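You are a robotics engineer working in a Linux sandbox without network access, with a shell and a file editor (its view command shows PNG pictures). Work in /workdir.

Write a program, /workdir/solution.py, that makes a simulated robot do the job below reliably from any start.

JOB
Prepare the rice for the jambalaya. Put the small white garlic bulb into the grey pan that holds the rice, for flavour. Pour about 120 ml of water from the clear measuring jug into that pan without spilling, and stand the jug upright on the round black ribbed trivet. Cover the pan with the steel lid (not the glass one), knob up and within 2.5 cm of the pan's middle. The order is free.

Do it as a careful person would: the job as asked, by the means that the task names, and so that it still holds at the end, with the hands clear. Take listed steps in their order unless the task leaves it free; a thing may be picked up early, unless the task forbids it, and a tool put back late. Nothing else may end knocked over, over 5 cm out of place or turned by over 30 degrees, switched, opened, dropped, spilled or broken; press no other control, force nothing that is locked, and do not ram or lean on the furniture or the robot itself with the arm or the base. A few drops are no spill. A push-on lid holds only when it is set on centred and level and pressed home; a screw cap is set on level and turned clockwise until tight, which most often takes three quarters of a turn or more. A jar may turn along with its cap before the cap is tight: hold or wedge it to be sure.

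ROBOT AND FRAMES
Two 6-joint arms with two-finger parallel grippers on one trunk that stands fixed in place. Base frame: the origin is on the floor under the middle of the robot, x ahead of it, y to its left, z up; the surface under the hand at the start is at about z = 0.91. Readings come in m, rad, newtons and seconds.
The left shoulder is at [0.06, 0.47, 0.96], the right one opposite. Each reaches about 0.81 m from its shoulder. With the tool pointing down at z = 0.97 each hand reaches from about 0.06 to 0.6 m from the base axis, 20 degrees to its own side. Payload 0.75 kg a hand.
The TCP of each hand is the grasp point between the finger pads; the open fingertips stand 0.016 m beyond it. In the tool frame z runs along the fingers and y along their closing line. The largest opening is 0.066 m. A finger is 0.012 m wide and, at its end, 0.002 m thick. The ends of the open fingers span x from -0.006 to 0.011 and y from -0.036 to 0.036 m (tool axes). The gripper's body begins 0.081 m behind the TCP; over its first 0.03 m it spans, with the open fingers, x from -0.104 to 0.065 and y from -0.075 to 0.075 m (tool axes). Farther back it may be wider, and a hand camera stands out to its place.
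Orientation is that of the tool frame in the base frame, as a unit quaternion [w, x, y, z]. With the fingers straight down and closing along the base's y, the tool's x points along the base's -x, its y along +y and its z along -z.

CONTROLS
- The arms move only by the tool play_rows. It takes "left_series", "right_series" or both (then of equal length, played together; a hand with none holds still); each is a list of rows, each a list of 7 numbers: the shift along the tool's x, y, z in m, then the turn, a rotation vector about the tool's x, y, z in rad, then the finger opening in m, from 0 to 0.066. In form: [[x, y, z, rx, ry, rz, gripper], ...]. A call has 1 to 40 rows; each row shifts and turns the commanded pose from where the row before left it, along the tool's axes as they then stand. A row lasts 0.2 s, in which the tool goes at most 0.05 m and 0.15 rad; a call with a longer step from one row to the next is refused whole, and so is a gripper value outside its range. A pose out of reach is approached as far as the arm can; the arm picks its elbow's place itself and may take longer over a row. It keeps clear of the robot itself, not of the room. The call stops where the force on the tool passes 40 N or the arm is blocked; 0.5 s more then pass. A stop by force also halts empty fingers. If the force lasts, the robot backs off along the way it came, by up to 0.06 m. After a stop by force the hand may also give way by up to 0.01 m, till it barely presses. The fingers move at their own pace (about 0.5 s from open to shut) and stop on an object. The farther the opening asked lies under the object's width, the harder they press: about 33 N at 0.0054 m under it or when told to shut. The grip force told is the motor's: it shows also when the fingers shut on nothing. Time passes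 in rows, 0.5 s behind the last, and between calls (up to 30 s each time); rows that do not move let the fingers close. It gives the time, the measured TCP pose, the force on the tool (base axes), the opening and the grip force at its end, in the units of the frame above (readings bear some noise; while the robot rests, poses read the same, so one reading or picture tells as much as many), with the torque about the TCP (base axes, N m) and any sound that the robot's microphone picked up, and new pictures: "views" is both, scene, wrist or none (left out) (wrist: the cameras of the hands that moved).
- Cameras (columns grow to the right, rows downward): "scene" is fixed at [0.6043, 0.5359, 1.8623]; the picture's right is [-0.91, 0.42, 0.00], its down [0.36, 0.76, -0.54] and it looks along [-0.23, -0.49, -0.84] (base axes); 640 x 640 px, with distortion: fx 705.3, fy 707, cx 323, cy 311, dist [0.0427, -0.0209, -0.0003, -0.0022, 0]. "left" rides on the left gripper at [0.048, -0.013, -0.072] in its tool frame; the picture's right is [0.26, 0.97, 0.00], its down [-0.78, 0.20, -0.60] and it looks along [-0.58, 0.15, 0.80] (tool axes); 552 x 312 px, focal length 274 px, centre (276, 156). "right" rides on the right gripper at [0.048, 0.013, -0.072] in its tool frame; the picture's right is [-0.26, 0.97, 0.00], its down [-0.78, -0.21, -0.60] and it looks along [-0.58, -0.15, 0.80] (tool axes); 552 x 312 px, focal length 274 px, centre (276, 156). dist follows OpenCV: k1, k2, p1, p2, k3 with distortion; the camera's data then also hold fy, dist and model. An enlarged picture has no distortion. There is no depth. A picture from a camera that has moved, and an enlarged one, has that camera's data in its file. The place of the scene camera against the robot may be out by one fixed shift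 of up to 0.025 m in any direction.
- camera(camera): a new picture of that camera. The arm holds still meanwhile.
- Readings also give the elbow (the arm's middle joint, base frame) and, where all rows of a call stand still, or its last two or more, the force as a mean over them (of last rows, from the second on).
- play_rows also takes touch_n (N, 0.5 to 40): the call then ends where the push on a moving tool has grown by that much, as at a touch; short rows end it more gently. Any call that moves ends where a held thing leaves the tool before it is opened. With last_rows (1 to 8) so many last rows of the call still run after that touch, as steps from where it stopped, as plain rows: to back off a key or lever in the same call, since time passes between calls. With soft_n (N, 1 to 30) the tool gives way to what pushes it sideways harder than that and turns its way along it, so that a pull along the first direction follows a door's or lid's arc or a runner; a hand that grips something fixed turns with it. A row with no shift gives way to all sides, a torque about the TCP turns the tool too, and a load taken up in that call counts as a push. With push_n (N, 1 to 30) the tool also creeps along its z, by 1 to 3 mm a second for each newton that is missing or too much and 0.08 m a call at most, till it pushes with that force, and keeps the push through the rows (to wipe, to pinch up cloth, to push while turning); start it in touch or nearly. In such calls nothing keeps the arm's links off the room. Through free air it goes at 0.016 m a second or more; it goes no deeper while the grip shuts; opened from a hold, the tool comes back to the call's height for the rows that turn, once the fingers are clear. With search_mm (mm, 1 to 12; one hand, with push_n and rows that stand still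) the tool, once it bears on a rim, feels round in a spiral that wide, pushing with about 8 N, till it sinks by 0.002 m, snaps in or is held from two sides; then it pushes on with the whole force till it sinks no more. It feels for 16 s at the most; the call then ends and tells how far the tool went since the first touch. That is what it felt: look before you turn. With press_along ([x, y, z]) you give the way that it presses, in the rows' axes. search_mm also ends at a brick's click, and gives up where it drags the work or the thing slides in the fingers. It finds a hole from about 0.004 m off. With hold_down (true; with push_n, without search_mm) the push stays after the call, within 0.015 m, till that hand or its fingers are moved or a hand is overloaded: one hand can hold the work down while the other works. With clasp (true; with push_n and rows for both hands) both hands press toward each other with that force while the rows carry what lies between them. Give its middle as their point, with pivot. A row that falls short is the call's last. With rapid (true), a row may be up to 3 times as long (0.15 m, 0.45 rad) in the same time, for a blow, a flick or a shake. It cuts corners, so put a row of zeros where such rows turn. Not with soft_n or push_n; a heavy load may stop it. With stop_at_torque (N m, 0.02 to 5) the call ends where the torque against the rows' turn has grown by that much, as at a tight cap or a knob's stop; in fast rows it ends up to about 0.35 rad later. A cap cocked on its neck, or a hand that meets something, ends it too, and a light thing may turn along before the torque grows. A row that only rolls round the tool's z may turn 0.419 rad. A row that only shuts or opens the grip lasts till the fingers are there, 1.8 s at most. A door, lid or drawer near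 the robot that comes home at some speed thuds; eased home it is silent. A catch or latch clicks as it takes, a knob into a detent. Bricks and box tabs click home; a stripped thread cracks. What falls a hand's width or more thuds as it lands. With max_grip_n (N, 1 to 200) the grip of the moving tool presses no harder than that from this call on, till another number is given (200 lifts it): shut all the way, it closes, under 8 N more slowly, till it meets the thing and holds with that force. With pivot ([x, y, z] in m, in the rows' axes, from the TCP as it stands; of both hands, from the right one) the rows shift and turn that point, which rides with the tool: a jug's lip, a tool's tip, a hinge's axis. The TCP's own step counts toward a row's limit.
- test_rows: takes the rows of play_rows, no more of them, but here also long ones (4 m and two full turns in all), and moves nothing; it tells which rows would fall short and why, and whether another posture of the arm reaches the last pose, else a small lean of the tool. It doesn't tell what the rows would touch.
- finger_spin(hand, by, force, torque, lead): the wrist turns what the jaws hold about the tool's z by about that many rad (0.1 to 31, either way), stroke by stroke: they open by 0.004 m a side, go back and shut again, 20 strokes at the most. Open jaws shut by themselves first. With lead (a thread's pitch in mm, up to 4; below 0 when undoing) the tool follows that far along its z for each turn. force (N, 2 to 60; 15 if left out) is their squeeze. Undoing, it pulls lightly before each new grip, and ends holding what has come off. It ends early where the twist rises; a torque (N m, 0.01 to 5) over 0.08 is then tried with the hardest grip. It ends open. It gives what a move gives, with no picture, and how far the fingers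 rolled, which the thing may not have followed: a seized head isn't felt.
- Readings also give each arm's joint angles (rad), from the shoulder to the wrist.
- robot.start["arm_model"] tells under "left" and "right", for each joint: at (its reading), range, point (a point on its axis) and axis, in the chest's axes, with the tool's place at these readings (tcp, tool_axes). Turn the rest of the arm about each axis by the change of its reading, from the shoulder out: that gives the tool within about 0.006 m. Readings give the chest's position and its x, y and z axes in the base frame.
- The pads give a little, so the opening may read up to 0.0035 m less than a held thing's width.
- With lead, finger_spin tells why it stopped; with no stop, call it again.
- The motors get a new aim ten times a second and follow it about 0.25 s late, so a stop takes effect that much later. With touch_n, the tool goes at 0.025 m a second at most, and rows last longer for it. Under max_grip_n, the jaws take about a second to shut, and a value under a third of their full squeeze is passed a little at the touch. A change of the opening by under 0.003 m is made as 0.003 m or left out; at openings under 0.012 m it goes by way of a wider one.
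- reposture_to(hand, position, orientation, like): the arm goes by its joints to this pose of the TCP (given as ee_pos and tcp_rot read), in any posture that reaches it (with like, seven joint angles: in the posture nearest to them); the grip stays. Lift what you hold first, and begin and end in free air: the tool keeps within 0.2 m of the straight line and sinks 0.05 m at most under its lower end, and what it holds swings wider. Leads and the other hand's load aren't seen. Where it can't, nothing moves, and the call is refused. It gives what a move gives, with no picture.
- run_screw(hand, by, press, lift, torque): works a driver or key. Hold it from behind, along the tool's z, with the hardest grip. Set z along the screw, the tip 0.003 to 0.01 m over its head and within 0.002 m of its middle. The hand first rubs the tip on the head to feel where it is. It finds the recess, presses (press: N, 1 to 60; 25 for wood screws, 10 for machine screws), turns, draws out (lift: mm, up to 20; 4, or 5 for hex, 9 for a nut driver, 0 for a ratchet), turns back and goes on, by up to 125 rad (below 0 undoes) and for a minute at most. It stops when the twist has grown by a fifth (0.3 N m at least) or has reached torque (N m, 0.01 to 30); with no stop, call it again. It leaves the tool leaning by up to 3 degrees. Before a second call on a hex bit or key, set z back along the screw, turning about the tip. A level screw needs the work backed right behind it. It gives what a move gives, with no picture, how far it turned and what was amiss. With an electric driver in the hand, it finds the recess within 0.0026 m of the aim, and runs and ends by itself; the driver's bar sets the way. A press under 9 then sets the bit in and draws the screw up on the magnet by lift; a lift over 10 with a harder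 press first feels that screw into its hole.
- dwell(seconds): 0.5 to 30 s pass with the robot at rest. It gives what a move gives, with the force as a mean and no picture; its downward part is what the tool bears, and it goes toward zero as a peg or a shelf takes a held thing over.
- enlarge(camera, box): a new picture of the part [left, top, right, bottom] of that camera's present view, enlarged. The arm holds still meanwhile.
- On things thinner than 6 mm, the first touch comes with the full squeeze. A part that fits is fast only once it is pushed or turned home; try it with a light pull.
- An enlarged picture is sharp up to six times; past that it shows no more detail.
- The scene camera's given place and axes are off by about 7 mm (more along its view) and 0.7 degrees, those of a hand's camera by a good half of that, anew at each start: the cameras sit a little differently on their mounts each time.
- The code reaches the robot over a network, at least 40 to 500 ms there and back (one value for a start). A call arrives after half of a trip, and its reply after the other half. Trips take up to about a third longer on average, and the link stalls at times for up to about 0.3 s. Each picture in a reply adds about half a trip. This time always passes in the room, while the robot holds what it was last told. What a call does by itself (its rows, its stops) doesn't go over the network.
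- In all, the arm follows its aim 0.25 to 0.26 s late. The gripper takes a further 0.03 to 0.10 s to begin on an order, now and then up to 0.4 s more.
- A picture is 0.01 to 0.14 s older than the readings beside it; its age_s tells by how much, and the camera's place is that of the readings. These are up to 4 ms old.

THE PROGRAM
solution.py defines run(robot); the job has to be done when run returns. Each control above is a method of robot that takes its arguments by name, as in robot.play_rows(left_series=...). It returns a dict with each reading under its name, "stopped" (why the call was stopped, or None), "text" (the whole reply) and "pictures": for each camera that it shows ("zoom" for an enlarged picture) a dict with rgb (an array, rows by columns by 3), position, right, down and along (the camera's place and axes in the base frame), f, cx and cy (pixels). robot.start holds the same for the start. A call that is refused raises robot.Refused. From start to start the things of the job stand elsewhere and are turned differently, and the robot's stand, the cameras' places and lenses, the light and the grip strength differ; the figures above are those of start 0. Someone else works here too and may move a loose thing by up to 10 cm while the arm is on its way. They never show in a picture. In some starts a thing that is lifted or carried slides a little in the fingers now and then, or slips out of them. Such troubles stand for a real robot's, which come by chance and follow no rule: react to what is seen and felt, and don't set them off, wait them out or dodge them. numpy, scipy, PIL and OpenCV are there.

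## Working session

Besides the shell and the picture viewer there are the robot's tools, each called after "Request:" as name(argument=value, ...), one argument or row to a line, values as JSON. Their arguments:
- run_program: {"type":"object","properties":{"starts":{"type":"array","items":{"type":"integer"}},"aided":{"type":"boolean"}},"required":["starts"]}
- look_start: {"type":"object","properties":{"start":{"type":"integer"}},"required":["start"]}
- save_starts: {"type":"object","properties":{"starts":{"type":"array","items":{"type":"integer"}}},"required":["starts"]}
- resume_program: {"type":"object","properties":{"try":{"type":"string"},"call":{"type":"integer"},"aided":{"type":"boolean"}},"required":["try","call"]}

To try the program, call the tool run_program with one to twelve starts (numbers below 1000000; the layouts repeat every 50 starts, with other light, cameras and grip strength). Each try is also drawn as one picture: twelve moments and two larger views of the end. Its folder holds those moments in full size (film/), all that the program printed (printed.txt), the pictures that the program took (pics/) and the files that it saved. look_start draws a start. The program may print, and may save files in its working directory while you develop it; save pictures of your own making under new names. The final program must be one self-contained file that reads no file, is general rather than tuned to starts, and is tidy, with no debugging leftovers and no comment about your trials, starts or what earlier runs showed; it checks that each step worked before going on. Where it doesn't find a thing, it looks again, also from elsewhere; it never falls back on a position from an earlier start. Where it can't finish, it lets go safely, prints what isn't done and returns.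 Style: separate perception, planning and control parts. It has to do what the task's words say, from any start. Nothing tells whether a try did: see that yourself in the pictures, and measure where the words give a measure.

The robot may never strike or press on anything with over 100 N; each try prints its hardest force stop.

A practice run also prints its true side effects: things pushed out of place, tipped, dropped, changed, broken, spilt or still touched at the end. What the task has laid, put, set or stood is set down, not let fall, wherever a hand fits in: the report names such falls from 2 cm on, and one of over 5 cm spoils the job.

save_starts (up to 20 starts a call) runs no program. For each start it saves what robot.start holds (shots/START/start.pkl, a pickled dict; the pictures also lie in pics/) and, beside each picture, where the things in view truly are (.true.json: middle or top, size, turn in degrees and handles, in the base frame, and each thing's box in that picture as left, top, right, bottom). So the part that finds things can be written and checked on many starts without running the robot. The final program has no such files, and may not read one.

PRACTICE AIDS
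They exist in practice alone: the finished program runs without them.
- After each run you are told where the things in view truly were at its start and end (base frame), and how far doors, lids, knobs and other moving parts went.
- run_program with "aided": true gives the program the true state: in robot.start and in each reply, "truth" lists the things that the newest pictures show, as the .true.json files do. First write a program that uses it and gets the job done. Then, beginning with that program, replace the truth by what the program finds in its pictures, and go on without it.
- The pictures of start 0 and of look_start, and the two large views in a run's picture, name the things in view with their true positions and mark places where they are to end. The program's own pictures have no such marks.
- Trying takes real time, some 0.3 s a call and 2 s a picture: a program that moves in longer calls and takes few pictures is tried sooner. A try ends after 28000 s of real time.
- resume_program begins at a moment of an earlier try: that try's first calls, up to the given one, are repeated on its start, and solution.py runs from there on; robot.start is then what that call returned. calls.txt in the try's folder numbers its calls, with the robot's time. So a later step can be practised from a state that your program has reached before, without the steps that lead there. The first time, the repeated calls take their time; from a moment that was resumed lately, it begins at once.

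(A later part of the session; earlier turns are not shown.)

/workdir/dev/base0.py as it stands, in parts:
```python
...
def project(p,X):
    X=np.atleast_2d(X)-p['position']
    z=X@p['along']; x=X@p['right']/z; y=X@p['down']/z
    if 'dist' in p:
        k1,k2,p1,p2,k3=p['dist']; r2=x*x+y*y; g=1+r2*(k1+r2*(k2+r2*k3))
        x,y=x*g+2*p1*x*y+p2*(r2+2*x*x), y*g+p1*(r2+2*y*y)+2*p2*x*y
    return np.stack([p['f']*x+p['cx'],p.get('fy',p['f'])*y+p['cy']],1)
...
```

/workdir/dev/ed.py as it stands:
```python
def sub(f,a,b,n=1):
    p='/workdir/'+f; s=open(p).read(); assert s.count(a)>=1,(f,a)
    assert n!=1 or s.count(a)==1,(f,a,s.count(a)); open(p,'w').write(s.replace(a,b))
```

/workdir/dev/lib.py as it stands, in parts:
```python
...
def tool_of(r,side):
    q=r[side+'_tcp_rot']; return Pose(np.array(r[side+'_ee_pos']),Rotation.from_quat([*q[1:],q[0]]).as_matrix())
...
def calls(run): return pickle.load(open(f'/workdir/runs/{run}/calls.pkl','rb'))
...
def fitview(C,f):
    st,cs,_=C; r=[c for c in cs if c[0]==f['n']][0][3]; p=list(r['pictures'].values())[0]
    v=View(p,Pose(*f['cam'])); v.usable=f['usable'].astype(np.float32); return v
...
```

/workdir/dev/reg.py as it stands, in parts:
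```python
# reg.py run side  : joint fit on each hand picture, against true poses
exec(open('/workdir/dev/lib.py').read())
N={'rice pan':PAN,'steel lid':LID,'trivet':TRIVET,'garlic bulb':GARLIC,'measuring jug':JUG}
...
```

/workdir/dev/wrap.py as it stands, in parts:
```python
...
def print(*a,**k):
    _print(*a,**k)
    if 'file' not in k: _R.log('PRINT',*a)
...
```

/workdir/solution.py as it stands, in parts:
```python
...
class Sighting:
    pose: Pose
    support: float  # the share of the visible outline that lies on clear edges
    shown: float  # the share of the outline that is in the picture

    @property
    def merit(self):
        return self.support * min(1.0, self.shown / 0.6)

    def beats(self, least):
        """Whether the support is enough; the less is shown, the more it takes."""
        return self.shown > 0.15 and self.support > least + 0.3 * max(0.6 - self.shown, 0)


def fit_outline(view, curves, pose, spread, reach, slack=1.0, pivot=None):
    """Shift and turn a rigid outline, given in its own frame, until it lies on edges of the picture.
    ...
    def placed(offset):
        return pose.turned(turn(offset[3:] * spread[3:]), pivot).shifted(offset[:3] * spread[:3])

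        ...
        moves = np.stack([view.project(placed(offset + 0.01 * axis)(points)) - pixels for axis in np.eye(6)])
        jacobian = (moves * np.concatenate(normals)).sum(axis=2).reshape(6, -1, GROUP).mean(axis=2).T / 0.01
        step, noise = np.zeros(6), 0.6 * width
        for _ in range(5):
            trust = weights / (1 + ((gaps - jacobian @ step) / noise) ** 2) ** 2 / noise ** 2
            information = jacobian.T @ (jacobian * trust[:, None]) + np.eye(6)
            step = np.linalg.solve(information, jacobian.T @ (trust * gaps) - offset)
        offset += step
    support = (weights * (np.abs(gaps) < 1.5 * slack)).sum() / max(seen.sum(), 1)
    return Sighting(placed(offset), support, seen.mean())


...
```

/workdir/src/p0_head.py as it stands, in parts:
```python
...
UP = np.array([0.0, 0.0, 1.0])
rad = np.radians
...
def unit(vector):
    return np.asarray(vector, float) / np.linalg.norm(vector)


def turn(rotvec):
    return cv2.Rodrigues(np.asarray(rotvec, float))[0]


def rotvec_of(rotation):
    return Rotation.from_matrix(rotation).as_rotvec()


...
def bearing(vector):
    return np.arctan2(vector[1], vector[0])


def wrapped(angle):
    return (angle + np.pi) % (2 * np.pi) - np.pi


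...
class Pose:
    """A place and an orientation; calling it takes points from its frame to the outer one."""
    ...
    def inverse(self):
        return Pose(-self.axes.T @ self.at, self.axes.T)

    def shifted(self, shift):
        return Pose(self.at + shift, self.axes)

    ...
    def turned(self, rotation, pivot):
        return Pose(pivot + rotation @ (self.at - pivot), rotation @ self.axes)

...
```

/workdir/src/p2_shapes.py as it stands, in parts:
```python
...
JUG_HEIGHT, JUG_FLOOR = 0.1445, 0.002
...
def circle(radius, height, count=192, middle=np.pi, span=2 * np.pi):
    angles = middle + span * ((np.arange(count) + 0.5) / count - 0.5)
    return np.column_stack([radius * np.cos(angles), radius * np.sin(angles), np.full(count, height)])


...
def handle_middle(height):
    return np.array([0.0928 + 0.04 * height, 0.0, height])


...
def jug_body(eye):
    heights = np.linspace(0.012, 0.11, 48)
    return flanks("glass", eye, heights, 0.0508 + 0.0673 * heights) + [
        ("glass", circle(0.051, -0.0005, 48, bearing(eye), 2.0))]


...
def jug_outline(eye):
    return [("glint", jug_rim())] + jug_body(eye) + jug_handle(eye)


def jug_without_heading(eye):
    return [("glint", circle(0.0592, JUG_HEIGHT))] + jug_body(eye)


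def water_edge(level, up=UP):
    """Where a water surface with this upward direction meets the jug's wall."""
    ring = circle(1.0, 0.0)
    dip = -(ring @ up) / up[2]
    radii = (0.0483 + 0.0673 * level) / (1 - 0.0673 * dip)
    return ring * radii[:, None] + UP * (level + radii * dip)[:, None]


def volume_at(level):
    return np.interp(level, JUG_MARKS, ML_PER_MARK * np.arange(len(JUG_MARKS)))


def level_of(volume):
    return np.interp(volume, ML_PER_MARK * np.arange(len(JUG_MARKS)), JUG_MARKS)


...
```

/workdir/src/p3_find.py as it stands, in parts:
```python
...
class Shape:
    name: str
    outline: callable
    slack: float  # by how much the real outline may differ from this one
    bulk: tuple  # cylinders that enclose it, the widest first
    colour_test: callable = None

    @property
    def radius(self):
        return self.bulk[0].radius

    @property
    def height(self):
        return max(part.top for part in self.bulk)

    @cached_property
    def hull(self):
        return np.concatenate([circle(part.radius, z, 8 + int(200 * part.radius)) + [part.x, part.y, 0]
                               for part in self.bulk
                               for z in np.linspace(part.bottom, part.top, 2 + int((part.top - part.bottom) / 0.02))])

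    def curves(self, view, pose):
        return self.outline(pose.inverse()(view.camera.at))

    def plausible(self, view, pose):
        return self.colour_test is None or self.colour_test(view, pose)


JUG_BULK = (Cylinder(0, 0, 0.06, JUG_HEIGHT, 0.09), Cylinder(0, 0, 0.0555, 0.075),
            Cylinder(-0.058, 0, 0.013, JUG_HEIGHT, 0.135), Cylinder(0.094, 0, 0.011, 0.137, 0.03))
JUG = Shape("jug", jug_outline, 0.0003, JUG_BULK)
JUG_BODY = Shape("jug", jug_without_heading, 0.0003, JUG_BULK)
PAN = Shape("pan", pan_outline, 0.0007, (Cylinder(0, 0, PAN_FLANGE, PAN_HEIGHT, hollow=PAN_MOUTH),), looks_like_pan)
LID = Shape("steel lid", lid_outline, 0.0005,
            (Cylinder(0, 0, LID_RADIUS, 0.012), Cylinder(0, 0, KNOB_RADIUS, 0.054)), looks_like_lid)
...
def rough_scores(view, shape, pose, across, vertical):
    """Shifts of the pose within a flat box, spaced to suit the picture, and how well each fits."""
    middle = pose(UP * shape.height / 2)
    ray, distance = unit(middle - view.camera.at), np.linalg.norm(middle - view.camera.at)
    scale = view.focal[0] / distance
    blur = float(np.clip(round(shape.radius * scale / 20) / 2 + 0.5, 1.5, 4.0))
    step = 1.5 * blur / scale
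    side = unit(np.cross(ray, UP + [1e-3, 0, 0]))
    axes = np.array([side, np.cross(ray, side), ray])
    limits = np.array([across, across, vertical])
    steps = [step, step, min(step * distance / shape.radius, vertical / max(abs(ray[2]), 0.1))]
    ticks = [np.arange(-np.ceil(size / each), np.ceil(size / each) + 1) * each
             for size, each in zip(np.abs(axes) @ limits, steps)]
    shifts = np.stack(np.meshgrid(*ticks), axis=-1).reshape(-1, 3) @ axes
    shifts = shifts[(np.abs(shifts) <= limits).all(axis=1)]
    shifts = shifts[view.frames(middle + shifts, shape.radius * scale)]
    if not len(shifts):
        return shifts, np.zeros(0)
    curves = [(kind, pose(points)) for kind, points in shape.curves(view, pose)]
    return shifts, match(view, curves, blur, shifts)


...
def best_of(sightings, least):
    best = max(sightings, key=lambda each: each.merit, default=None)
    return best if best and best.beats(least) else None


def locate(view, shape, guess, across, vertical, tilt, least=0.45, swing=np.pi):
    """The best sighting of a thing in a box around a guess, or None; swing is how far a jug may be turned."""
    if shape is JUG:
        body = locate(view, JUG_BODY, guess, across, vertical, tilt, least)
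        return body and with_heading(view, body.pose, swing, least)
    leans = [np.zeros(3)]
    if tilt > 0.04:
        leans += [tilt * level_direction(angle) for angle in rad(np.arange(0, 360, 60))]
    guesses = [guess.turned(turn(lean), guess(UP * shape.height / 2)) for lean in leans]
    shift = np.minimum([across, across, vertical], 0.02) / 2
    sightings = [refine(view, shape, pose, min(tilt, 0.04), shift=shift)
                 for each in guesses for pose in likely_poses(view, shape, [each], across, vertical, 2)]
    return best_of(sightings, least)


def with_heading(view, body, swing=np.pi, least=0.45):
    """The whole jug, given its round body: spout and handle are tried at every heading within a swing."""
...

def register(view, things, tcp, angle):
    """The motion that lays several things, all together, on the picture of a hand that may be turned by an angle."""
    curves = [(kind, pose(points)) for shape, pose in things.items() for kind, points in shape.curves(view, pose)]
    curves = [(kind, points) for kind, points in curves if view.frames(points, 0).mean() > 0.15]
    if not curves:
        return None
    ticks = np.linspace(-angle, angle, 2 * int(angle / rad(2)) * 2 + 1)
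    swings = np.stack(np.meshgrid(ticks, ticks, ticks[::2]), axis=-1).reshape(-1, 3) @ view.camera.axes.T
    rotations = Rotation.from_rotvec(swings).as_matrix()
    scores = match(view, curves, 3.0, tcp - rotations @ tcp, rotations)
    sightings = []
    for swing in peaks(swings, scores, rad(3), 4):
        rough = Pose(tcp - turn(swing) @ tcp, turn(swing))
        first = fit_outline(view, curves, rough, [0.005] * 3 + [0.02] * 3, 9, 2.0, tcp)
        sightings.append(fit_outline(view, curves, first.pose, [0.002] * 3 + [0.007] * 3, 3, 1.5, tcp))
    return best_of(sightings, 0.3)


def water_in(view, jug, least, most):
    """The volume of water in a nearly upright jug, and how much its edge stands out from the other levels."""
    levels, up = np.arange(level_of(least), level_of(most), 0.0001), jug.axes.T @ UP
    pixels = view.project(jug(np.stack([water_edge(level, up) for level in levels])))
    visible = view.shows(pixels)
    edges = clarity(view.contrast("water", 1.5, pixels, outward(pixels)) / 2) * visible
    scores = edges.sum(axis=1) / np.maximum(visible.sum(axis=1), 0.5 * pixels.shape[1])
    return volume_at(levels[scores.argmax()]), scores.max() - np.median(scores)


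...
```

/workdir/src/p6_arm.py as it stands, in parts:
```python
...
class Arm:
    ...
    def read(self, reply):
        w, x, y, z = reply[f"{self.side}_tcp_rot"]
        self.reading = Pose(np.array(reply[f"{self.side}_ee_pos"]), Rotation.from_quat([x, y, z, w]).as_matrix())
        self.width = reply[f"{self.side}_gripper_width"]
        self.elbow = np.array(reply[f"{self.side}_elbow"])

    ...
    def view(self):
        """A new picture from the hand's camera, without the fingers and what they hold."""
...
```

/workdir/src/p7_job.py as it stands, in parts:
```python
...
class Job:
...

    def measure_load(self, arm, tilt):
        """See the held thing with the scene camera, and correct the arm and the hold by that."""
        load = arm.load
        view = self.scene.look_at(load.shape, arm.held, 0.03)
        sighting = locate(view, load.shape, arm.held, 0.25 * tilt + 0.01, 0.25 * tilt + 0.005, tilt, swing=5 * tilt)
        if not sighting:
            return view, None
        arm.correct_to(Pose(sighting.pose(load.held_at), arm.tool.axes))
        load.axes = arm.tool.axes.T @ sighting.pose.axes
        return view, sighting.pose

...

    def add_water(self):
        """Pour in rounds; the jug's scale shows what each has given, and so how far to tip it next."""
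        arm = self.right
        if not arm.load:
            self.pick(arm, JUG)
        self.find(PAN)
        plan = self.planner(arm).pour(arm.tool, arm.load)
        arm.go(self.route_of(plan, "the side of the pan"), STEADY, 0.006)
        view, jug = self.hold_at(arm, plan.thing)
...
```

View /workdir/pics/a.png

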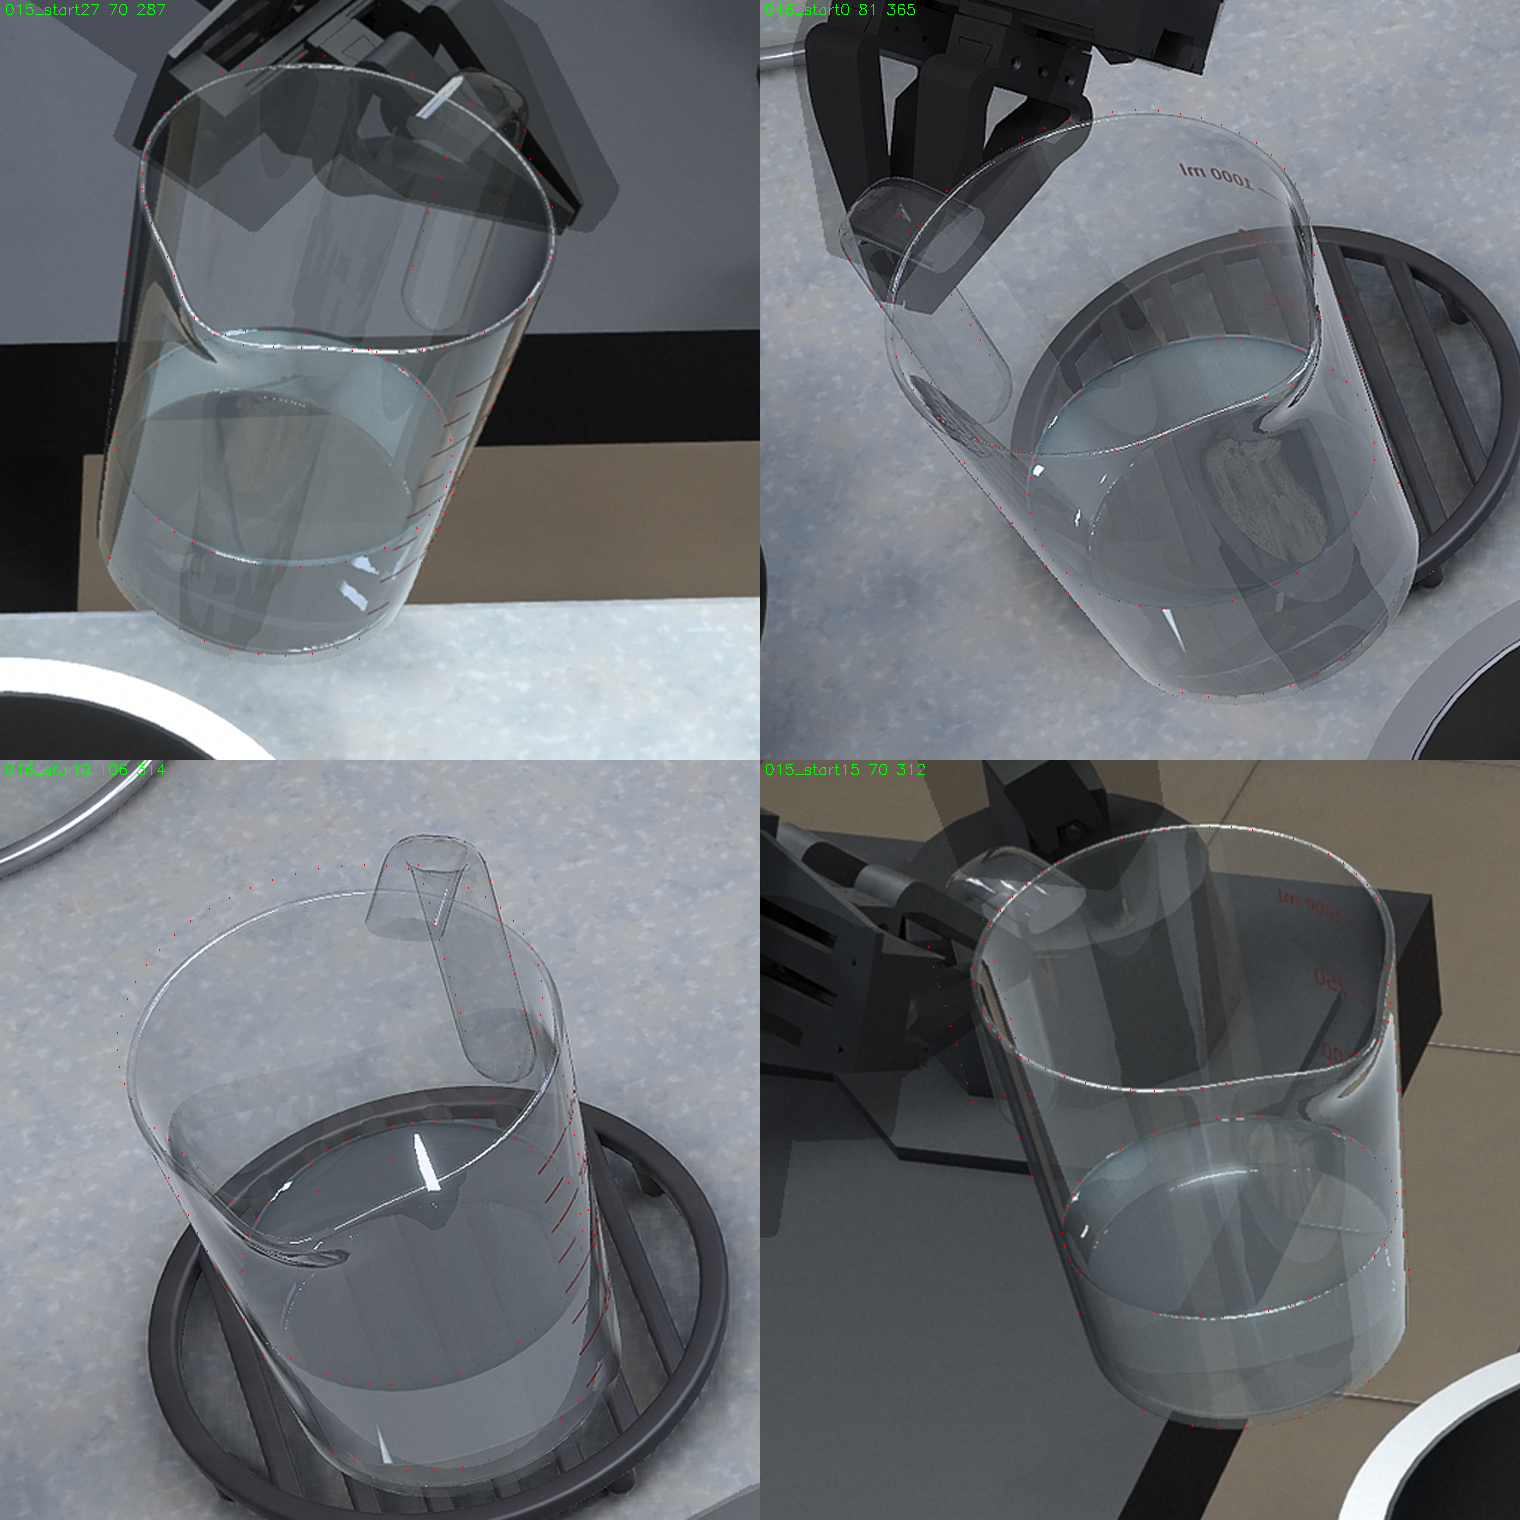

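```bash
cd /workdir; cat > /tmp/e.py <<'E'
exec(open('/workdir/dev/ed.py').read())
sub('src/p1_engine.py','''    shown: float  # the share of the outline that is in the picture
''','''    shown: float  # the share of the outline that is in the picture
    snugness: float  # like the support, but counting only edges that lie right on the outline
''')
sub('src/p1_engine.py','''    support = (weights * (np.abs(gaps) < 1.5 * slack)).sum() / max(seen.sum(), 1)
    return Sighting(placed(offset), support, seen.mean())''','''    shares, misfit = weights / max(seen.sum(), 1), np.abs(gaps) / slack
    return Sighting(placed(offset), shares @ (misfit < 1.5), seen.mean(), shares @ np.exp(-misfit ** 2))''')
sub('src/p2_shapes.py','''def jug_without_heading(eye):
    return [("glint", circle(0.0592, JUG_HEIGHT))] + jug_body(eye)


def water_edge(level, up=UP):
    """Where a water surface with this upward direction meets the jug's wall."""
    ring = circle(1.0, 0.0)
    dip = -(ring @ up) / up[2]
    radii = (0.0483 + 0.0673 * level) / (1 - 0.0673 * dip)
    return ring * radii[:, None] + UP * (level + radii * dip)[:, None]
''','''def round_rim(_eye):
    return [("glint", circle(0.0592, JUG_HEIGHT))]


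def jug_without_heading(eye):
    return round_rim(eye) + jug_body(eye)


def water_edge(levels, up):
    """Where water surfaces with this upward direction meet the jug's wall."""
    ring, levels = circle(1.0, 0.0), np.asarray(levels)[..., None]
    dip = -(ring @ up) / up[2]
    radii = (0.0483 + 0.0673 * levels) / (1 - 0.0673 * dip)
    return ring * radii[..., None] + UP * (levels + radii * dip)[..., None]


def water_outline(eye, level, up):
    return [("water", water_edge(level, up)), ("glass", circle(0.0486, 0.0015, 48, bearing(eye), 2.0))]
''')
sub('src/p3_find.py','''    colour_test: callable = None
''','''    colour_test: callable = None
    most_blur: float = 4.0  # in pixels, that its edges stand
''')
sub('src/p3_find.py','''JUG_BODY = Shape("jug", jug_without_heading, 0.0003, JUG_BULK)
''','''JUG_BODY = Shape("jug", jug_without_heading, 0.0003, JUG_BULK)
JUG_RIM = Shape("jug", round_rim, 0.0004, JUG_BULK, most_blur=1.5)
''')
sub('src/p3_find.py','1.5, 4.0))','1.5, shape.most_blur))')
sub('src/p3_find.py','key=lambda each: each.merit, default=None)','key=lambda each: each.snugness * min(each.shown, 0.6), default=None)')
sub('src/p3_find.py','''        body = locate(view, JUG_BODY, guess, across, vertical, tilt, least)
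        return body and with_heading(view, body.pose, swing, least)
''','''        rim = locate(view, JUG_RIM, guess, across, vertical, tilt, 0.2)
        jug = rim and with_heading(view, rim.pose, swing, 0.2)
        return jug and with_water(view, jug.pose, least)
''')
sub('src/p3_find.py','''def register(view''','''def with_water(view, jug, least):
    """The jug fitted together with its water. The glass has many parallel edges, so it is begun from several poses."""
    top = jug(UP * JUG_HEIGHT)
    ray = unit(top - view.camera.at)
    sightings = []
    for depth in (-0.022, -0.011, 0.0, 0.011):
        for nod in rad([-2, -1, 0, 1, 2]):
            start = jug.turned(turn(nod * unit(np.cross(ray, UP))), top).shifted(depth * ray)
            pose = fit_outline(view, JUG.curves(view, start), start, [0.003] * 3 + [0.005, 0.005, 0.03], 4).pose
            eye, level = pose.inverse()(view.camera.at), level_of(water_in(view, pose, step=0.0004))
            curves = jug_outline(eye) + water_outline(eye, level, pose.axes.T @ UP)
            sightings.append(fit_outline(view, curves, pose, [0.003] * 3 + [0.007, 0.007, 0.02], 3))
    return best_of(sightings, least)


def register(view''')
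sub('src/p3_find.py','''def water_in(view, jug, least, most):
    """The volume of water in a nearly upright jug, and how much its edge stands out from the other levels."""
    levels, up = np.arange(level_of(least), level_of(most), 0.0001), jug.axes.T @ UP
    pixels = view.project(jug(np.stack([water_edge(level, up) for level in levels])))
''','''def water_in(view, jug, least=80, most=700, step=0.0001):
    """The volume of water in a nearly upright jug."""
    levels = np.arange(level_of(least), level_of(most), step)
    pixels = view.project(jug(water_edge(levels, jug.axes.T @ UP)))
''')
sub('src/p3_find.py','''    return volume_at(levels[scores.argmax()]), scores.max() - np.median(scores)''','''    return volume_at(levels[scores.argmax()])''')
E
python /tmp/e.py
cat > dev/jugtest.py <<'E'
exec(open('/workdir/dev/lib.py').read())
_mm=lambda v:np.round(np.asarray(v)*1000).astype(int).tolist()
def cases(runs):
    for run in runs:
        C=calls(run); shift=None
        for f in C[2]:
            if f['shape']=='PAN' and f['who']=='confirm' and f['n']>20 and shift is None and f['truth']: shift=(f['pose'][0]-f['truth']['centre'])*[1,1,0]
            if f['shape']=='JUG' and f['who'] in('confirm','measure_load','add_water','read_jug') and f['truth'] and shift is not None and f['truth']['tilt']<20:
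                g=Pose(*f['guess']); t=f['truth']
                if np.linalg.norm(g([0.013,0,0.0725])-t['centre']-shift)<0.05: yield run,f,fitview(C,f),g,np.array(t['centre'])+shift,t
def report(s,c,t): return 'none' if not s else f"{s.support:.2f}/{s.snugness:.2f} {_mm(s.pose([0.013,0,0.0725])-c)} t{np.degrees(s.pose.tilt)-t['tilt']:.1f} y{np.degrees(wrapped(s.pose.yaw-rad(t['yaw']))):.0f}"
E
cat > dev/t.py <<'E'
exec(open('/workdir/dev/jugtest.py').read())
R=[r.split('/')[-1] for r in sorted(glob.glob('/workdir/runs/01[5-6]_*'))]
for run,f,v,g,c,t in cases(R):
    t0=time.time(); held=f['who']!='confirm'
    if np.degrees(bearing(g.inverse()(v.camera.at)))%360>100: v.usable[3:-3,3:-3]=1
    a=(0.03,0.03,0.06,0.4,0.3) if held else (0.03,0.03,0.02)
    rim=locate(v,JUG_RIM,g,*a[:3],0.2); t1=time.time()
    s=locate(v,JUG,g,*a)
    print(run[2:],f['n'],'rim',report(rim,c,t)[:-3],'|',report(s,c,t),s and 'water %.0f'%water_in(v,s.pose),'%.1f %.1fs'%(t1-t0,time.time()-t1))
E
python dev/t.py
```

```text
5_start15 70 rim 0.76/0.64 [2, -8, 5] t0.2 | 0.74/0.60 [-1, 3, -1] t0.7 y-1 water 312 1.3 3.2s
5_start15 75 rim 0.75/0.67 [-7, 14, -9] t-0.9 | 0.76/0.60 [-2, 4, -2] t-0.3 y-0 water 310 1.3 3.3s
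5_start15 80 rim 0.77/0.69 [-7, 14, -8] t0.9 | 0.75/0.59 [-2, 4, -1] t1.0 y-1 water 310 1.3 3.5s
5_start15 85 rim 0.76/0.68 [-7, 14, -8] t0.9 | 0.76/0.60 [-2, 4, -1] t0.7 y-0 water 310 1.2 3.1s
5_start15 92 rim 0.81/0.74 [0, 0, 0] t-0.1 | 0.81/0.70 [1, -1, 0] t-0.2 y-1 water 310 1.6 3.5s
5_start15 97 rim 0.77/0.72 [2, 0, -1] t0.3 | 0.79/0.68 [2, -1, -1] t0.2 y0 water 312 1.5 3.3s
5_start15 102 rim 0.77/0.72 [2, 0, 0] t-0.7  | 0.79/0.66 [2, -1, -1] t-1.0 y-1 water 311 1.5 3.5s
5_start15 107 rim 0.77/0.73 [2, 0, 0] t0.3  | 0.76/0.65 [2, -1, 0] t0.2 y-0 water 310 1.6 3.5s
5_start27 70 rim 0.83/0.74 [-3, -1, -2] t-0.5 | 0.81/0.68 [-5, 0, -3] t-0.4 y1 water 327 1.5 3.4s
5_start27 75 rim 0.84/0.76 [-2, -1, -2] t-0.2 | 0.81/0.69 [-5, 0, -4] t-0.1 y0 water 326 1.4 3.5s
6_start0 50 rim 0.60/0.47 [0, -8, -5] t1.6  | 0.77/0.62 [1, -6, -4] t1.2 y0 water 402 0.2 2.4s
6_start0 63 rim 0.64/0.54 [-6, -23, -19] t2.0  | 0.81/0.70 [0, -7, -4] t0.4 y0 water 402 0.2 2.3s
6_start0 81 rim 0.68/0.51 [0, -5, -4] t-2.1  | 0.77/0.61 [0, -5, -5] t-0.6 y1 water 399 1.2 3.2s
6_start0 83 rim 0.74/0.54 [0, 21, 18] t1.5  | 0.68/0.50 [0, 8, 7] t0.2 y-0 water 416 1.2 3.2s
6_start0 88 rim 0.75/0.59 [0, -16, -13] t0.5  | 0.83/0.70 [3, -5, -3] t0.2 y1 water 403 1.0 1.9s
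6_start0 91 rim 0.75/0.60 [3, 12, 11] t-0.0 | 0.80/0.71 [2, -5, -3] t-0.6 y0 water 404 0.8 1.9s
6_start0 93 rim 0.70/0.55 [2, -32, -26] t-0.0 | 0.79/0.66 [3, -6, -5] t0.0 y0 water 401 0.7 2.1s
6_start0 106 rim 0.61/0.47 [2, 2, 2] t1.4 | 0.74/0.62 [2, -6, -4] t0.3 y1 water 403 0.1 1.4s
6_start0 107 rim 0.60/0.47 [3, -29, -26] t2.2 | 0.75/0.63 [2, -6, -5] t0.4 y1 water 402 0.1 1.3s
6_start0 108 rim 0.60/0.47 [3, -29, -25] t2.2 | 0.75/0.63 [2, -6, -5] t0.4 y1 water 401 0.1 1.3s
6_start15 47 rim 0.81/0.78 [0, -1, -2] t0.8  | 0.87/0.80 [0, -1, -2] t0.6 y0 water 310 0.2 2.5s
6_start15 63 rim 0.82/0.68 [-4, 0, -1] t-1.1  | 0.78/0.62 [-1, 2, -1] t-1.2 y-1 water 311 1.3 3.4s
6_start15 66 rim 0.74/0.64 [-7, 14, -8] t1.0 | 0.74/0.58 [-2, 3, -2] t0.4 y1 water 310 1.3 3.3s
6_start15 69 rim 0.81/0.68 [-2, 3, -1] t0.5 | 0.75/0.57 [-2, 4, -1] t0.7 y1 water 309 1.3 3.5s
6_start15 72 rim 0.80/0.77 [1, -1, 0] t0.7  | 0.77/0.65 [2, -1, 0] t0.2 y-1 water 312 1.5 2.2s
6_start15 83 rim 0.73/0.72 [2, -1, 0] t0.5  | 0.75/0.65 [2, -1, -1] t0.7 y-0 water 310 0.2 1.4s
6_start27 50 rim 0.84/0.79 [-4, -4, -4] t0.1  | 0.87/0.79 [-4, -4, -3] t0.2 y-0 water 328 0.2 2.5s
6_start27 67 rim 0.81/0.77 [-5, -3, -2] t-0.0  | 0.79/0.66 [-5, -1, -4] t0.2 y-0 water 325 1.5 3.4s
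6_start27 72 rim 0.83/0.74 [-4, 0, -4] t0.1  | 0.82/0.66 [-5, 0, -5] t0.1 y1 water 325 1.3 4.1s
6_start27 77 rim 0.85/0.76 [-4, -1, -3] t0.6 | 0.76/0.64 [-4, -1, -3] t0.5 y1 water 327 2.3 5.1s
6_start27 83 rim 0.76/0.69 [0, -2, 0] t0.3 | 0.74/0.60 [-2, -3, -3] t-0.0 y1 water 330 2.5 3.8s
6_start27 88 rim 0.75/0.69 [2, -1, 0] t0.5 | 0.73/0.61 [-2, -3, -4] t-0.1 y1 water 330 1.7 3.4s
6_start27 93 rim 0.74/0.69 [1, -1, 1] t0.4 | 0.70/0.56 [-2, -3, -4] t-0.1 y1 water 329 1.9 3.5s
6_start7 49 rim 0.86/0.76 [-11, -1, -4] t0.1  | 0.91/0.77 [-11, -2, -4] t0.2 y-0 water 374 0.4 3.6s
6_start7 68 rim 0.82/0.77 [-10, -4, -3] t0.2  | 0.86/0.75 [-8, -3, -3] t0.2 y-1 water 372 2.3 5.2s
6_start7 71 rim 0.81/0.72 [-8, -2, -3] t-0.4 | 0.79/0.68 [-8, -3, -4] t-0.2 y-1 water 372 2.4 5.3s
6_start7 74 rim 0.79/0.70 [-8, -2, -4] t-0.3 | 0.81/0.66 [-8, -3, -4] t-0.1 y-1 water 371 2.3 5.0s
6_start7 81 rim 0.74/0.62 [-6, -3, -2] t-0.1 | 0.80/0.68 [-8, -4, -4] t0.1 y-0 water 372 2.2 5.1s
6_start7 100 rim 0.68/0.56 [-15, -9, -12] t0.6  | 0.76/0.63 [-8, -4, -5] t0.2 y-0 water 377 0.3 3.7s
```

```bash
cd /workdir; cat > /tmp/e.py <<'E'
exec(open('/workdir/dev/ed.py').read())
s=open('/workdir/src/p3_find.py').read()
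a=s.index('def with_water'); b=s.index('def register(view')
s=s[:a]+'''def with_water(view, start):
    """The jug and its water fitted together."""
    pose = fit_outline(view, JUG.curves(view, start), start, [0.003] * 3 + [0.005, 0.005, 0.03], 4).pose
    eye, level = pose.inverse()(view.camera.at), level_of(water_in(view, pose, step=0.0004))
    curves = jug_outline(eye) + water_outline(eye, level, pose.axes.T @ UP)
    return fit_outline(view, curves, pose, [0.003] * 3 + [0.007, 0.007, 0.02], 3)


def snuggest_jug(view, jug):
    """Glass shows many edges side by side, so the fit is begun from several depths and leans."""
    sightings = []
    for depths, nods in [((-0.03, -0.015, 0, 0.015, 0.03), (-1.3, 0, 1.3)), ((-0.009, 0, 0.009), (-0.9, 0.9))]:
        top = jug(UP * JUG_HEIGHT)
        ray = unit(top - view.camera.at)
        sightings += [with_water(view, jug.turned(turn(nod * unit(np.cross(ray, UP))), top).shifted(depth * ray))
                      for depth in depths for nod in rad(nods)]
        jug = max(sightings, key=lambda each: each.snugness).pose
    return sightings


'''+s[b:]
open('/workdir/src/p3_find.py','w').write(s)
sub('src/p3_find.py','return jug and with_water(view, jug.pose, least)','return jug and best_of(snuggest_jug(view, jug.pose), least)')
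E
python /tmp/e.py; sed -i "s/; t1=time.time()/; t1=time.time()/; s/    rim=locate(v,JUG_RIM,g,\*a\[:3\],0.2); t1/    t1/; s/'rim',report(rim,c,t)\[:-3\],'|',//" dev/t.py; python dev/t.py
```

```text
5_start15 70 0.74/0.60 [-1, 3, -1] t0.7 y-1 water 312 0.0 5.5s
5_start15 75 0.76/0.60 [-2, 4, -2] t-0.4 y-0 water 310 0.0 5.7s
5_start15 80 0.74/0.59 [-2, 4, -1] t1.0 y-1 water 310 0.0 5.7s
5_start15 85 0.76/0.60 [-1, 3, -1] t0.8 y-0 water 310 0.0 5.4s
5_start15 92 0.81/0.70 [1, -1, 0] t-0.2 y-1 water 310 0.0 7.9s
5_start15 97 0.79/0.69 [2, -1, -1] t0.2 y0 water 312 0.0 7.5s
5_start15 102 0.78/0.66 [2, -1, -1] t-1.0 y-1 water 311 0.0 6.3s
5_start15 107 0.78/0.66 [2, -1, 0] t0.2 y-0 water 312 0.0 7.4s
5_start27 70 0.81/0.68 [-5, 0, -3] t-0.4 y1 water 327 0.0 6.0s
5_start27 75 0.81/0.69 [-5, 0, -4] t-0.1 y0 water 326 0.0 4.2s
6_start0 50 0.77/0.62 [1, -6, -4] t1.2 y0 water 402 0.0 3.8s
6_start0 63 0.82/0.70 [0, -7, -4] t0.4 y0 water 402 0.0 2.7s
6_start0 81 0.77/0.64 [0, -4, -4] t-0.5 y1 water 399 0.0 4.7s
6_start0 83 0.77/0.66 [1, -4, -4] t-0.5 y-0 water 400 0.0 3.2s
6_start0 88 0.83/0.71 [3, -5, -3] t0.2 y1 water 404 0.0 3.2s
6_start0 91 0.81/0.70 [2, -5, -3] t-0.5 y1 water 403 0.0 3.4s
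6_start0 93 0.78/0.67 [3, -6, -4] t0.1 y1 water 403 0.0 3.1s
6_start0 106 0.73/0.63 [2, -6, -4] t0.3 y1 water 403 0.0 2.1s
6_start0 107 0.74/0.63 [2, -6, -4] t0.3 y1 water 403 0.0 1.9s
6_start0 108 0.74/0.63 [2, -6, -4] t0.3 y1 water 403 0.0 3.0s
6_start15 47 0.87/0.80 [0, -1, -2] t0.6 y0 water 310 0.0 3.3s
6_start15 63 0.79/0.61 [-1, 2, -1] t-1.2 y-1 water 311 0.0 4.8s
6_start15 66 0.74/0.59 [-2, 2, -1] t0.4 y1 water 310 0.0 4.6s
6_start15 69 0.75/0.58 [-2, 4, -1] t0.7 y1 water 310 0.0 4.6s
6_start15 72 0.77/0.65 [2, -1, 0] t0.2 y-1 water 312 0.0 4.9s
6_start15 83 0.75/0.64 [2, -1, -1] t0.6 y-0 water 310 0.0 3.4s
6_start27 50 0.87/0.79 [-4, -4, -3] t0.2 y-0 water 328 0.0 3.1s
6_start27 67 0.79/0.65 [-5, -1, -4] t0.2 y-0 water 325 0.0 4.0s
6_start27 72 0.81/0.66 [-5, 0, -5] t0.1 y1 water 326 0.0 4.2s
6_start27 77 0.76/0.64 [-4, -1, -3] t0.5 y1 water 327 0.0 4.6s
6_start27 83 0.74/0.60 [-2, -3, -3] t-0.1 y1 water 329 0.0 4.5s
6_start27 88 0.74/0.62 [-2, -3, -4] t-0.1 y1 water 330 0.0 4.6s
6_start27 93 0.70/0.56 [-2, -3, -4] t-0.1 y1 water 329 0.0 4.5s
6_start7 49 0.91/0.77 [-11, -2, -4] t0.2 y-1 water 374 0.0 2.8s
6_start7 68 0.86/0.75 [-8, -3, -3] t0.2 y-1 water 372 0.0 4.1s
6_start7 71 0.80/0.68 [-8, -3, -4] t-0.3 y-1 water 370 0.0 4.1s
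6_start7 74 0.81/0.66 [-8, -3, -4] t-0.1 y-1 water 372 0.0 4.3s
6_start7 81 0.80/0.68 [-8, -4, -4] t0.1 y-0 water 372 0.0 4.3s
6_start7 100 0.76/0.63 [-8, -4, -5] t0.2 y-0 water 377 0.0 3.1s
```

```bash
cd /workdir
cat > dev/t.py <<'E'
exec(open('/workdir/dev/jugtest.py').read())
R=[r.split('/')[-1] for r in sorted(glob.glob('/workdir/runs/016_*'))]
for run in R:
  C=calls(run); last=None; H=None
  grips=[(n,r) for n,name,kw,r,_ in C[1] if name=='play_rows' and 'right_series' in kw and kw['right_series'][-1][6]==0 and len(kw['right_series'])==1]
  for _,f,v,g,c,t in cases([run]):
    if np.degrees(bearing(g.inverse()(v.camera.at)))%360>100: v.usable[3:-3,3:-3]=1
    if f['who']=='confirm':
        if f['n']<grips[-1][0]: stand=locate(v,JUG,g,0.03,0.03,0.02).pose
        continue
    s=locate(v,JUG,g,0.03,0.03,0.06,0.4,0.3)
    T0=tool_of(grips[-1][1],'right'); r=[r for n,name,kw,r,_ in C[1] if n<f['n'] and 'right_ee_pos' in r][-1]; T=tool_of(r,'right')
    h=handle_middle(0.096); off0=stand(h)-T0.at; A=T.axes.T@s.pose.axes; A0=T0.axes.T@stand.axes
    print(run[4:],f['n'],'offset change',_mm(s.pose(h)-T.at-off0),'turn in jug frame',np.degrees(rotvec_of(A0.T@A)).round(1),'q',np.array(r['right_joint angles'])[[0,1,3,4,5,6]],'w',r['right_gripper_width'],'skew0 %.0f'%np.degrees(wrapped(2*(bearing(T0.axes[:,1])-stand.yaw))/2))
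E
python dev/t.py
```

```text
start0 81 offset change [7, 25, -16] turn in jug frame [-6.  -3.1  5.6] q [ 0.176  0.483  1.004  0.696  0.878 -0.593] w 0.0099 skew0 6
start0 83 offset change [6, 27, -14] turn in jug frame [-5.9 -3.4  6.7] q [ 0.15   0.367  1.236  0.785  0.667 -0.679] w 0.0099 skew0 6
start0 88 offset change [17, 16, 9] turn in jug frame [-0.  -4.4 11.5] q [ 0.421 -0.051  1.946 -1.211  0.771  1.789] w 0.0105 skew0 6
start0 91 offset change [17, 14, 9] turn in jug frame [ 0.3 -4.1 11.5] q [ 0.482 -0.007  1.878 -1.056  0.895  1.754] w 0.0105 skew0 6
start0 93 offset change [17, 13, 8] turn in jug frame [ 0.4 -4.1 11.3] q [ 0.522  0.009  1.815 -1.016  0.946  1.73 ] w 0.0105 skew0 6
start15 63 offset change [4, -9, 4] turn in jug frame [  1.6  -3.7 -11.6] q [ 1.59   0.346  1.389 -1.253  0.698  1.319] w 0.0052 skew0 -12
start15 66 offset change [5, -13, 4] turn in jug frame [  1.3  -3.6 -10.7] q [ 1.492  0.208  1.574 -1.319  0.396  1.342] w 0.0052 skew0 -12
start15 69 offset change [4, -11, 4] turn in jug frame [  1.3  -3.6 -10.7] q [ 1.525  0.326  1.473 -1.319  0.443  1.328] w 0.0052 skew0 -12
start15 72 offset change [4, -5, 4] turn in jug frame [  2.1  -4.2 -11.6] q [ 0.667  0.565  1.192 -1.271  0.583  1.328] w 0.0052 skew0 -12
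start27 67 offset change [3, -5, -1] turn in jug frame [  3.2  -1.9 -12.1] q [ 1.232  0.45   1.351 -1.995  0.297  1.937] w 0.0058 skew0 -10
start27 72 offset change [1, -4, 2] turn in jug frame [  2.6  -1.9 -10.8] q [ 1.178  0.435  1.417 -2.756  0.026  2.686] w 0.0058 skew0 -10
start27 77 offset change [2, -5, 1] turn in jug frame [  2.5  -2.  -10.7] q [ 1.185  0.44   1.407 -2.515  0.435  2.429] w 0.0058 skew0 -10
start27 83 offset change [3, -2, 0] turn in jug frame [  3.   -1.7 -11. ] q [ 0.604  0.572  1.367 -2.515  0.476  2.51 ] w 0.0058 skew0 -10
start27 88 offset change [3, -1, 0] turn in jug frame [  3.   -1.8 -11.2] q [ 0.597  0.555  1.429 -2.576  0.51   2.576] w 0.0058 skew0 -10
start27 93 offset change [3, -1, 0] turn in jug frame [  2.9  -1.8 -11.2] q [ 0.597  0.557  1.424 -2.574  0.506  2.571] w 0.0058 skew0 -10
start7 68 offset change [11, -5, 0] turn in jug frame [-4.  -3.6  5.6] q [ 0.382  0.496  1.004  0.682  0.778 -0.723] w 0.0065 skew0 7
start7 71 offset change [9, -5, -1] turn in jug frame [-4.2 -3.8  5.4] q [ 0.438  0.442  1.147  0.583  0.525 -0.595] w 0.0065 skew0 7
start7 74 offset change [10, -5, -1] turn in jug frame [-4.2 -3.9  5.4] q [ 0.431  0.457  1.098  0.586  0.565 -0.6  ] w 0.0065 skew0 7
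start7 81 offset change [8, -5, 1] turn in jug frame [-3.6 -5.2  4.2] q [ 0.546  0.152  1.66  -1.14   0.628  1.424] w 0.0065 skew0 7
```

```bash
cd /workdir; grep -h -A2 "register" runs/016_*/log.txt | grep "register\|home_in pan" | cut -c1-130; cat build.sh; cat dev/plan.py
```

```text
[29 50s] register sup 0.73/0.49 tcp [-3, -2, 5] turn [-1.4 -4.  -0.7]
[30 50s] home_in pan sup 0.68/0.49 shift [1, -3, -4] turn [-0. -0. -0.] tilt 0.0 
[47 84s] register sup 0.84/0.57 tcp [-6, 0, 3] turn [-3.2 -4.3  0.5]
[52 95s] register sup 0.48/0.53 tcp [-2, -7, 1] turn [-5.4 -0.9  0.1]
[54 100s] register sup 0.47/0.49 tcp [-3, 2, 1] turn [ 0.8 -2.3 -0.1]
[65 117s] register sup 0.59/0.53 tcp [5, -6, -5] turn [-6.3 -1.5  1.5]
[67 121s] register sup 0.53/0.55 tcp [2, 1, -5] turn [-0.6 -2.4  2.9]
[30 45s] register None
[31 45s] home_in pan sup 0.80/0.16 shift [3, -5, -6] turn [0. 0. 0.] tilt 0.0 
[44 71s] register sup 0.84/0.68 tcp [-5, 4, 4] turn [ 0.5 -0.6  2. ]
[49 82s] register sup 0.75/0.68 tcp [-7, -2, 1] turn [ 2.3  0.4 -0.4]
[51 90s] register sup 0.52/0.48 tcp [-4, 4, -1] turn [-0.6  1.7 -0.9]
[86 159s] register sup 0.87/0.48 tcp [0, -2, -1] turn [ 0.5 -0.   2.6]
[89 167s] register sup 0.83/0.62 tcp [0, -1, -2] turn [ 0.9 -0.3 -1.1]
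[30 43s] register sup 0.74/0.29 tcp [-7, -1, 3] turn [-4.4  4.   4.8]
[31 43s] home_in pan NONE
[47 81s] register sup 0.81/0.55 tcp [-9, 2, 2] turn [-1.3  0.1 -4. ]
[52 91s] register sup 0.75/0.56 tcp [-2, -1, -1] turn [ 0.1  1.5 -2.1]
[54 98s] register sup 0.74/0.54 tcp [4, 0, 0] turn [-1.3 -1.  -0.7]
[31 42s] register sup 0.43/0.22 tcp [-6, 0, 0] turn [-3.9  8.9  3.4]
[32 42s] home_in pan sup 0.38/0.37 REJECTED shift [3, 0, -11] turn [ 0.  0. -0.] tilt 0.0 
[46 65s] register sup 0.81/0.49 tcp [-17, -4, -4] turn [-4.3 -6.7 -2.5]
[51 75s] register sup 0.60/0.67 tcp [-14, -3, -4] turn [-1.   1.9 -0.4]
[54 80s] register sup 0.54/0.33 tcp [2, 0, -3] turn [-0.8 -0.1 -0.4]
[103 160s] register sup 0.88/1.00 tcp [1, -2, -1] turn [-4.7  0.1  2.2]
[106 169s] register sup 0.81/0.60 tcp [1, 8, 2] turn [-1.5  0.3  2.6]
[120 194s] register sup 0.87/1.00 tcp [2, 1, -1] turn [-4.1  0.1  0.3]
[123 204s] register sup 0.83/0.62 tcp [-1, 4, 2] turn [-3.3  0.6  4.8]
#!/bin/sh
# build.sh            -> final solution.py ; build.sh dev [extra files] -> with logging wrapper
cd /workdir
if [ "$1" = dev ]; then shift; cat src/p*.py dev/wrap.py "$@" > solution.py; else cat src/p*.py > solution.py; fi
python3 -c "import ast;ast.parse(open('/workdir/solution.py').read())"
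exec(open('/workdir/dev/lib.py').read())
N={'rice pan':PAN,'steel lid':LID,'trivet':TRIVET,'garlic bulb':GARLIC,'measuring jug':JUG}
def world_of(T):
    w=World()
    for n,sh in N.items(): w.poses[sh]=true_pose(T,n)
    for n,t in T.items():
        if n not in N and n!='lid': w.clutter.append(Cylinder(*t['centre'][:2],t['size'][0]/2,t['foot_top_z'][1]-COUNTER))
    return w
deg=lambda a:int(round(np.degrees(a)))
def hl(p): return f'h{deg(bearing(p.axes[:,1])-np.pi/2)} l{deg(np.arccos(-p.axes[2,2]))}'
if __name__=='__main__' and len(sys.argv)>2:
  for s in range(int(sys.argv[2]),int(sys.argv[3])):
    d,T=shot(s); w=world_of(T); eye=np.array(d['pictures']['scene']['position']); o=f'{s}:'; t0=time.time()
    L=Planner('left',np.zeros(3),np.eye(3),w,eye); R=Planner('right',np.zeros(3),np.eye(3),w,eye)
    if 'g' in sys.argv[1]:
        p=L.garlic_grasp(parking_pose('left')); o+=f' G {p.cost:.1f}'
        if p.route:
            g=p.route[-1]; ld=Load.taken(GARLIC,FULLY_OPEN,w[GARLIC],g); q=L.into_pan(g,ld); o+=f' {hl(g)} in {q.cost:.1f}'
            if q.route: b=q.route[-1]; o+=f' {hl(b)} fall {((b@ld.in_tool)(UP*GARLIC_WAIST)[2]-0.917-0.019)*1000:.0f} off {level_distance(b.at,w[PAN].at)*1000:.0f}'
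    if 'l' in sys.argv[1]:
        p=L.lid_grasp(parking_pose('left')); o+=f' L {p.cost:.1f}'
        if p.route: o+=' '+hl(p.route[-1])
    if 'j' in sys.argv[1]:
        p=R.jug_grasp(parking_pose('right')); o+=f' J yaw {deg(w[JUG].yaw)} {p.cost:.1f}'
        if p.route:
            g=p.route[-1]; ld=Load.taken(JUG,HANDLE_OPENING,w[JUG],g); q=R.pour(g,ld); u=R.set_down(q.route[-1],ld,w.jug_seat)
            o+=f' {hl(g)} pour {deg(q.thing.yaw)} {q.cost:.1f} hid {R.hidden_share(q.route[-1],q.thing,JUG):.2f} triv {deg(u.thing.yaw)} {u.cost:.1f}'
    print(o,f'{time.time()-t0:.1f}s',flush=True)
```

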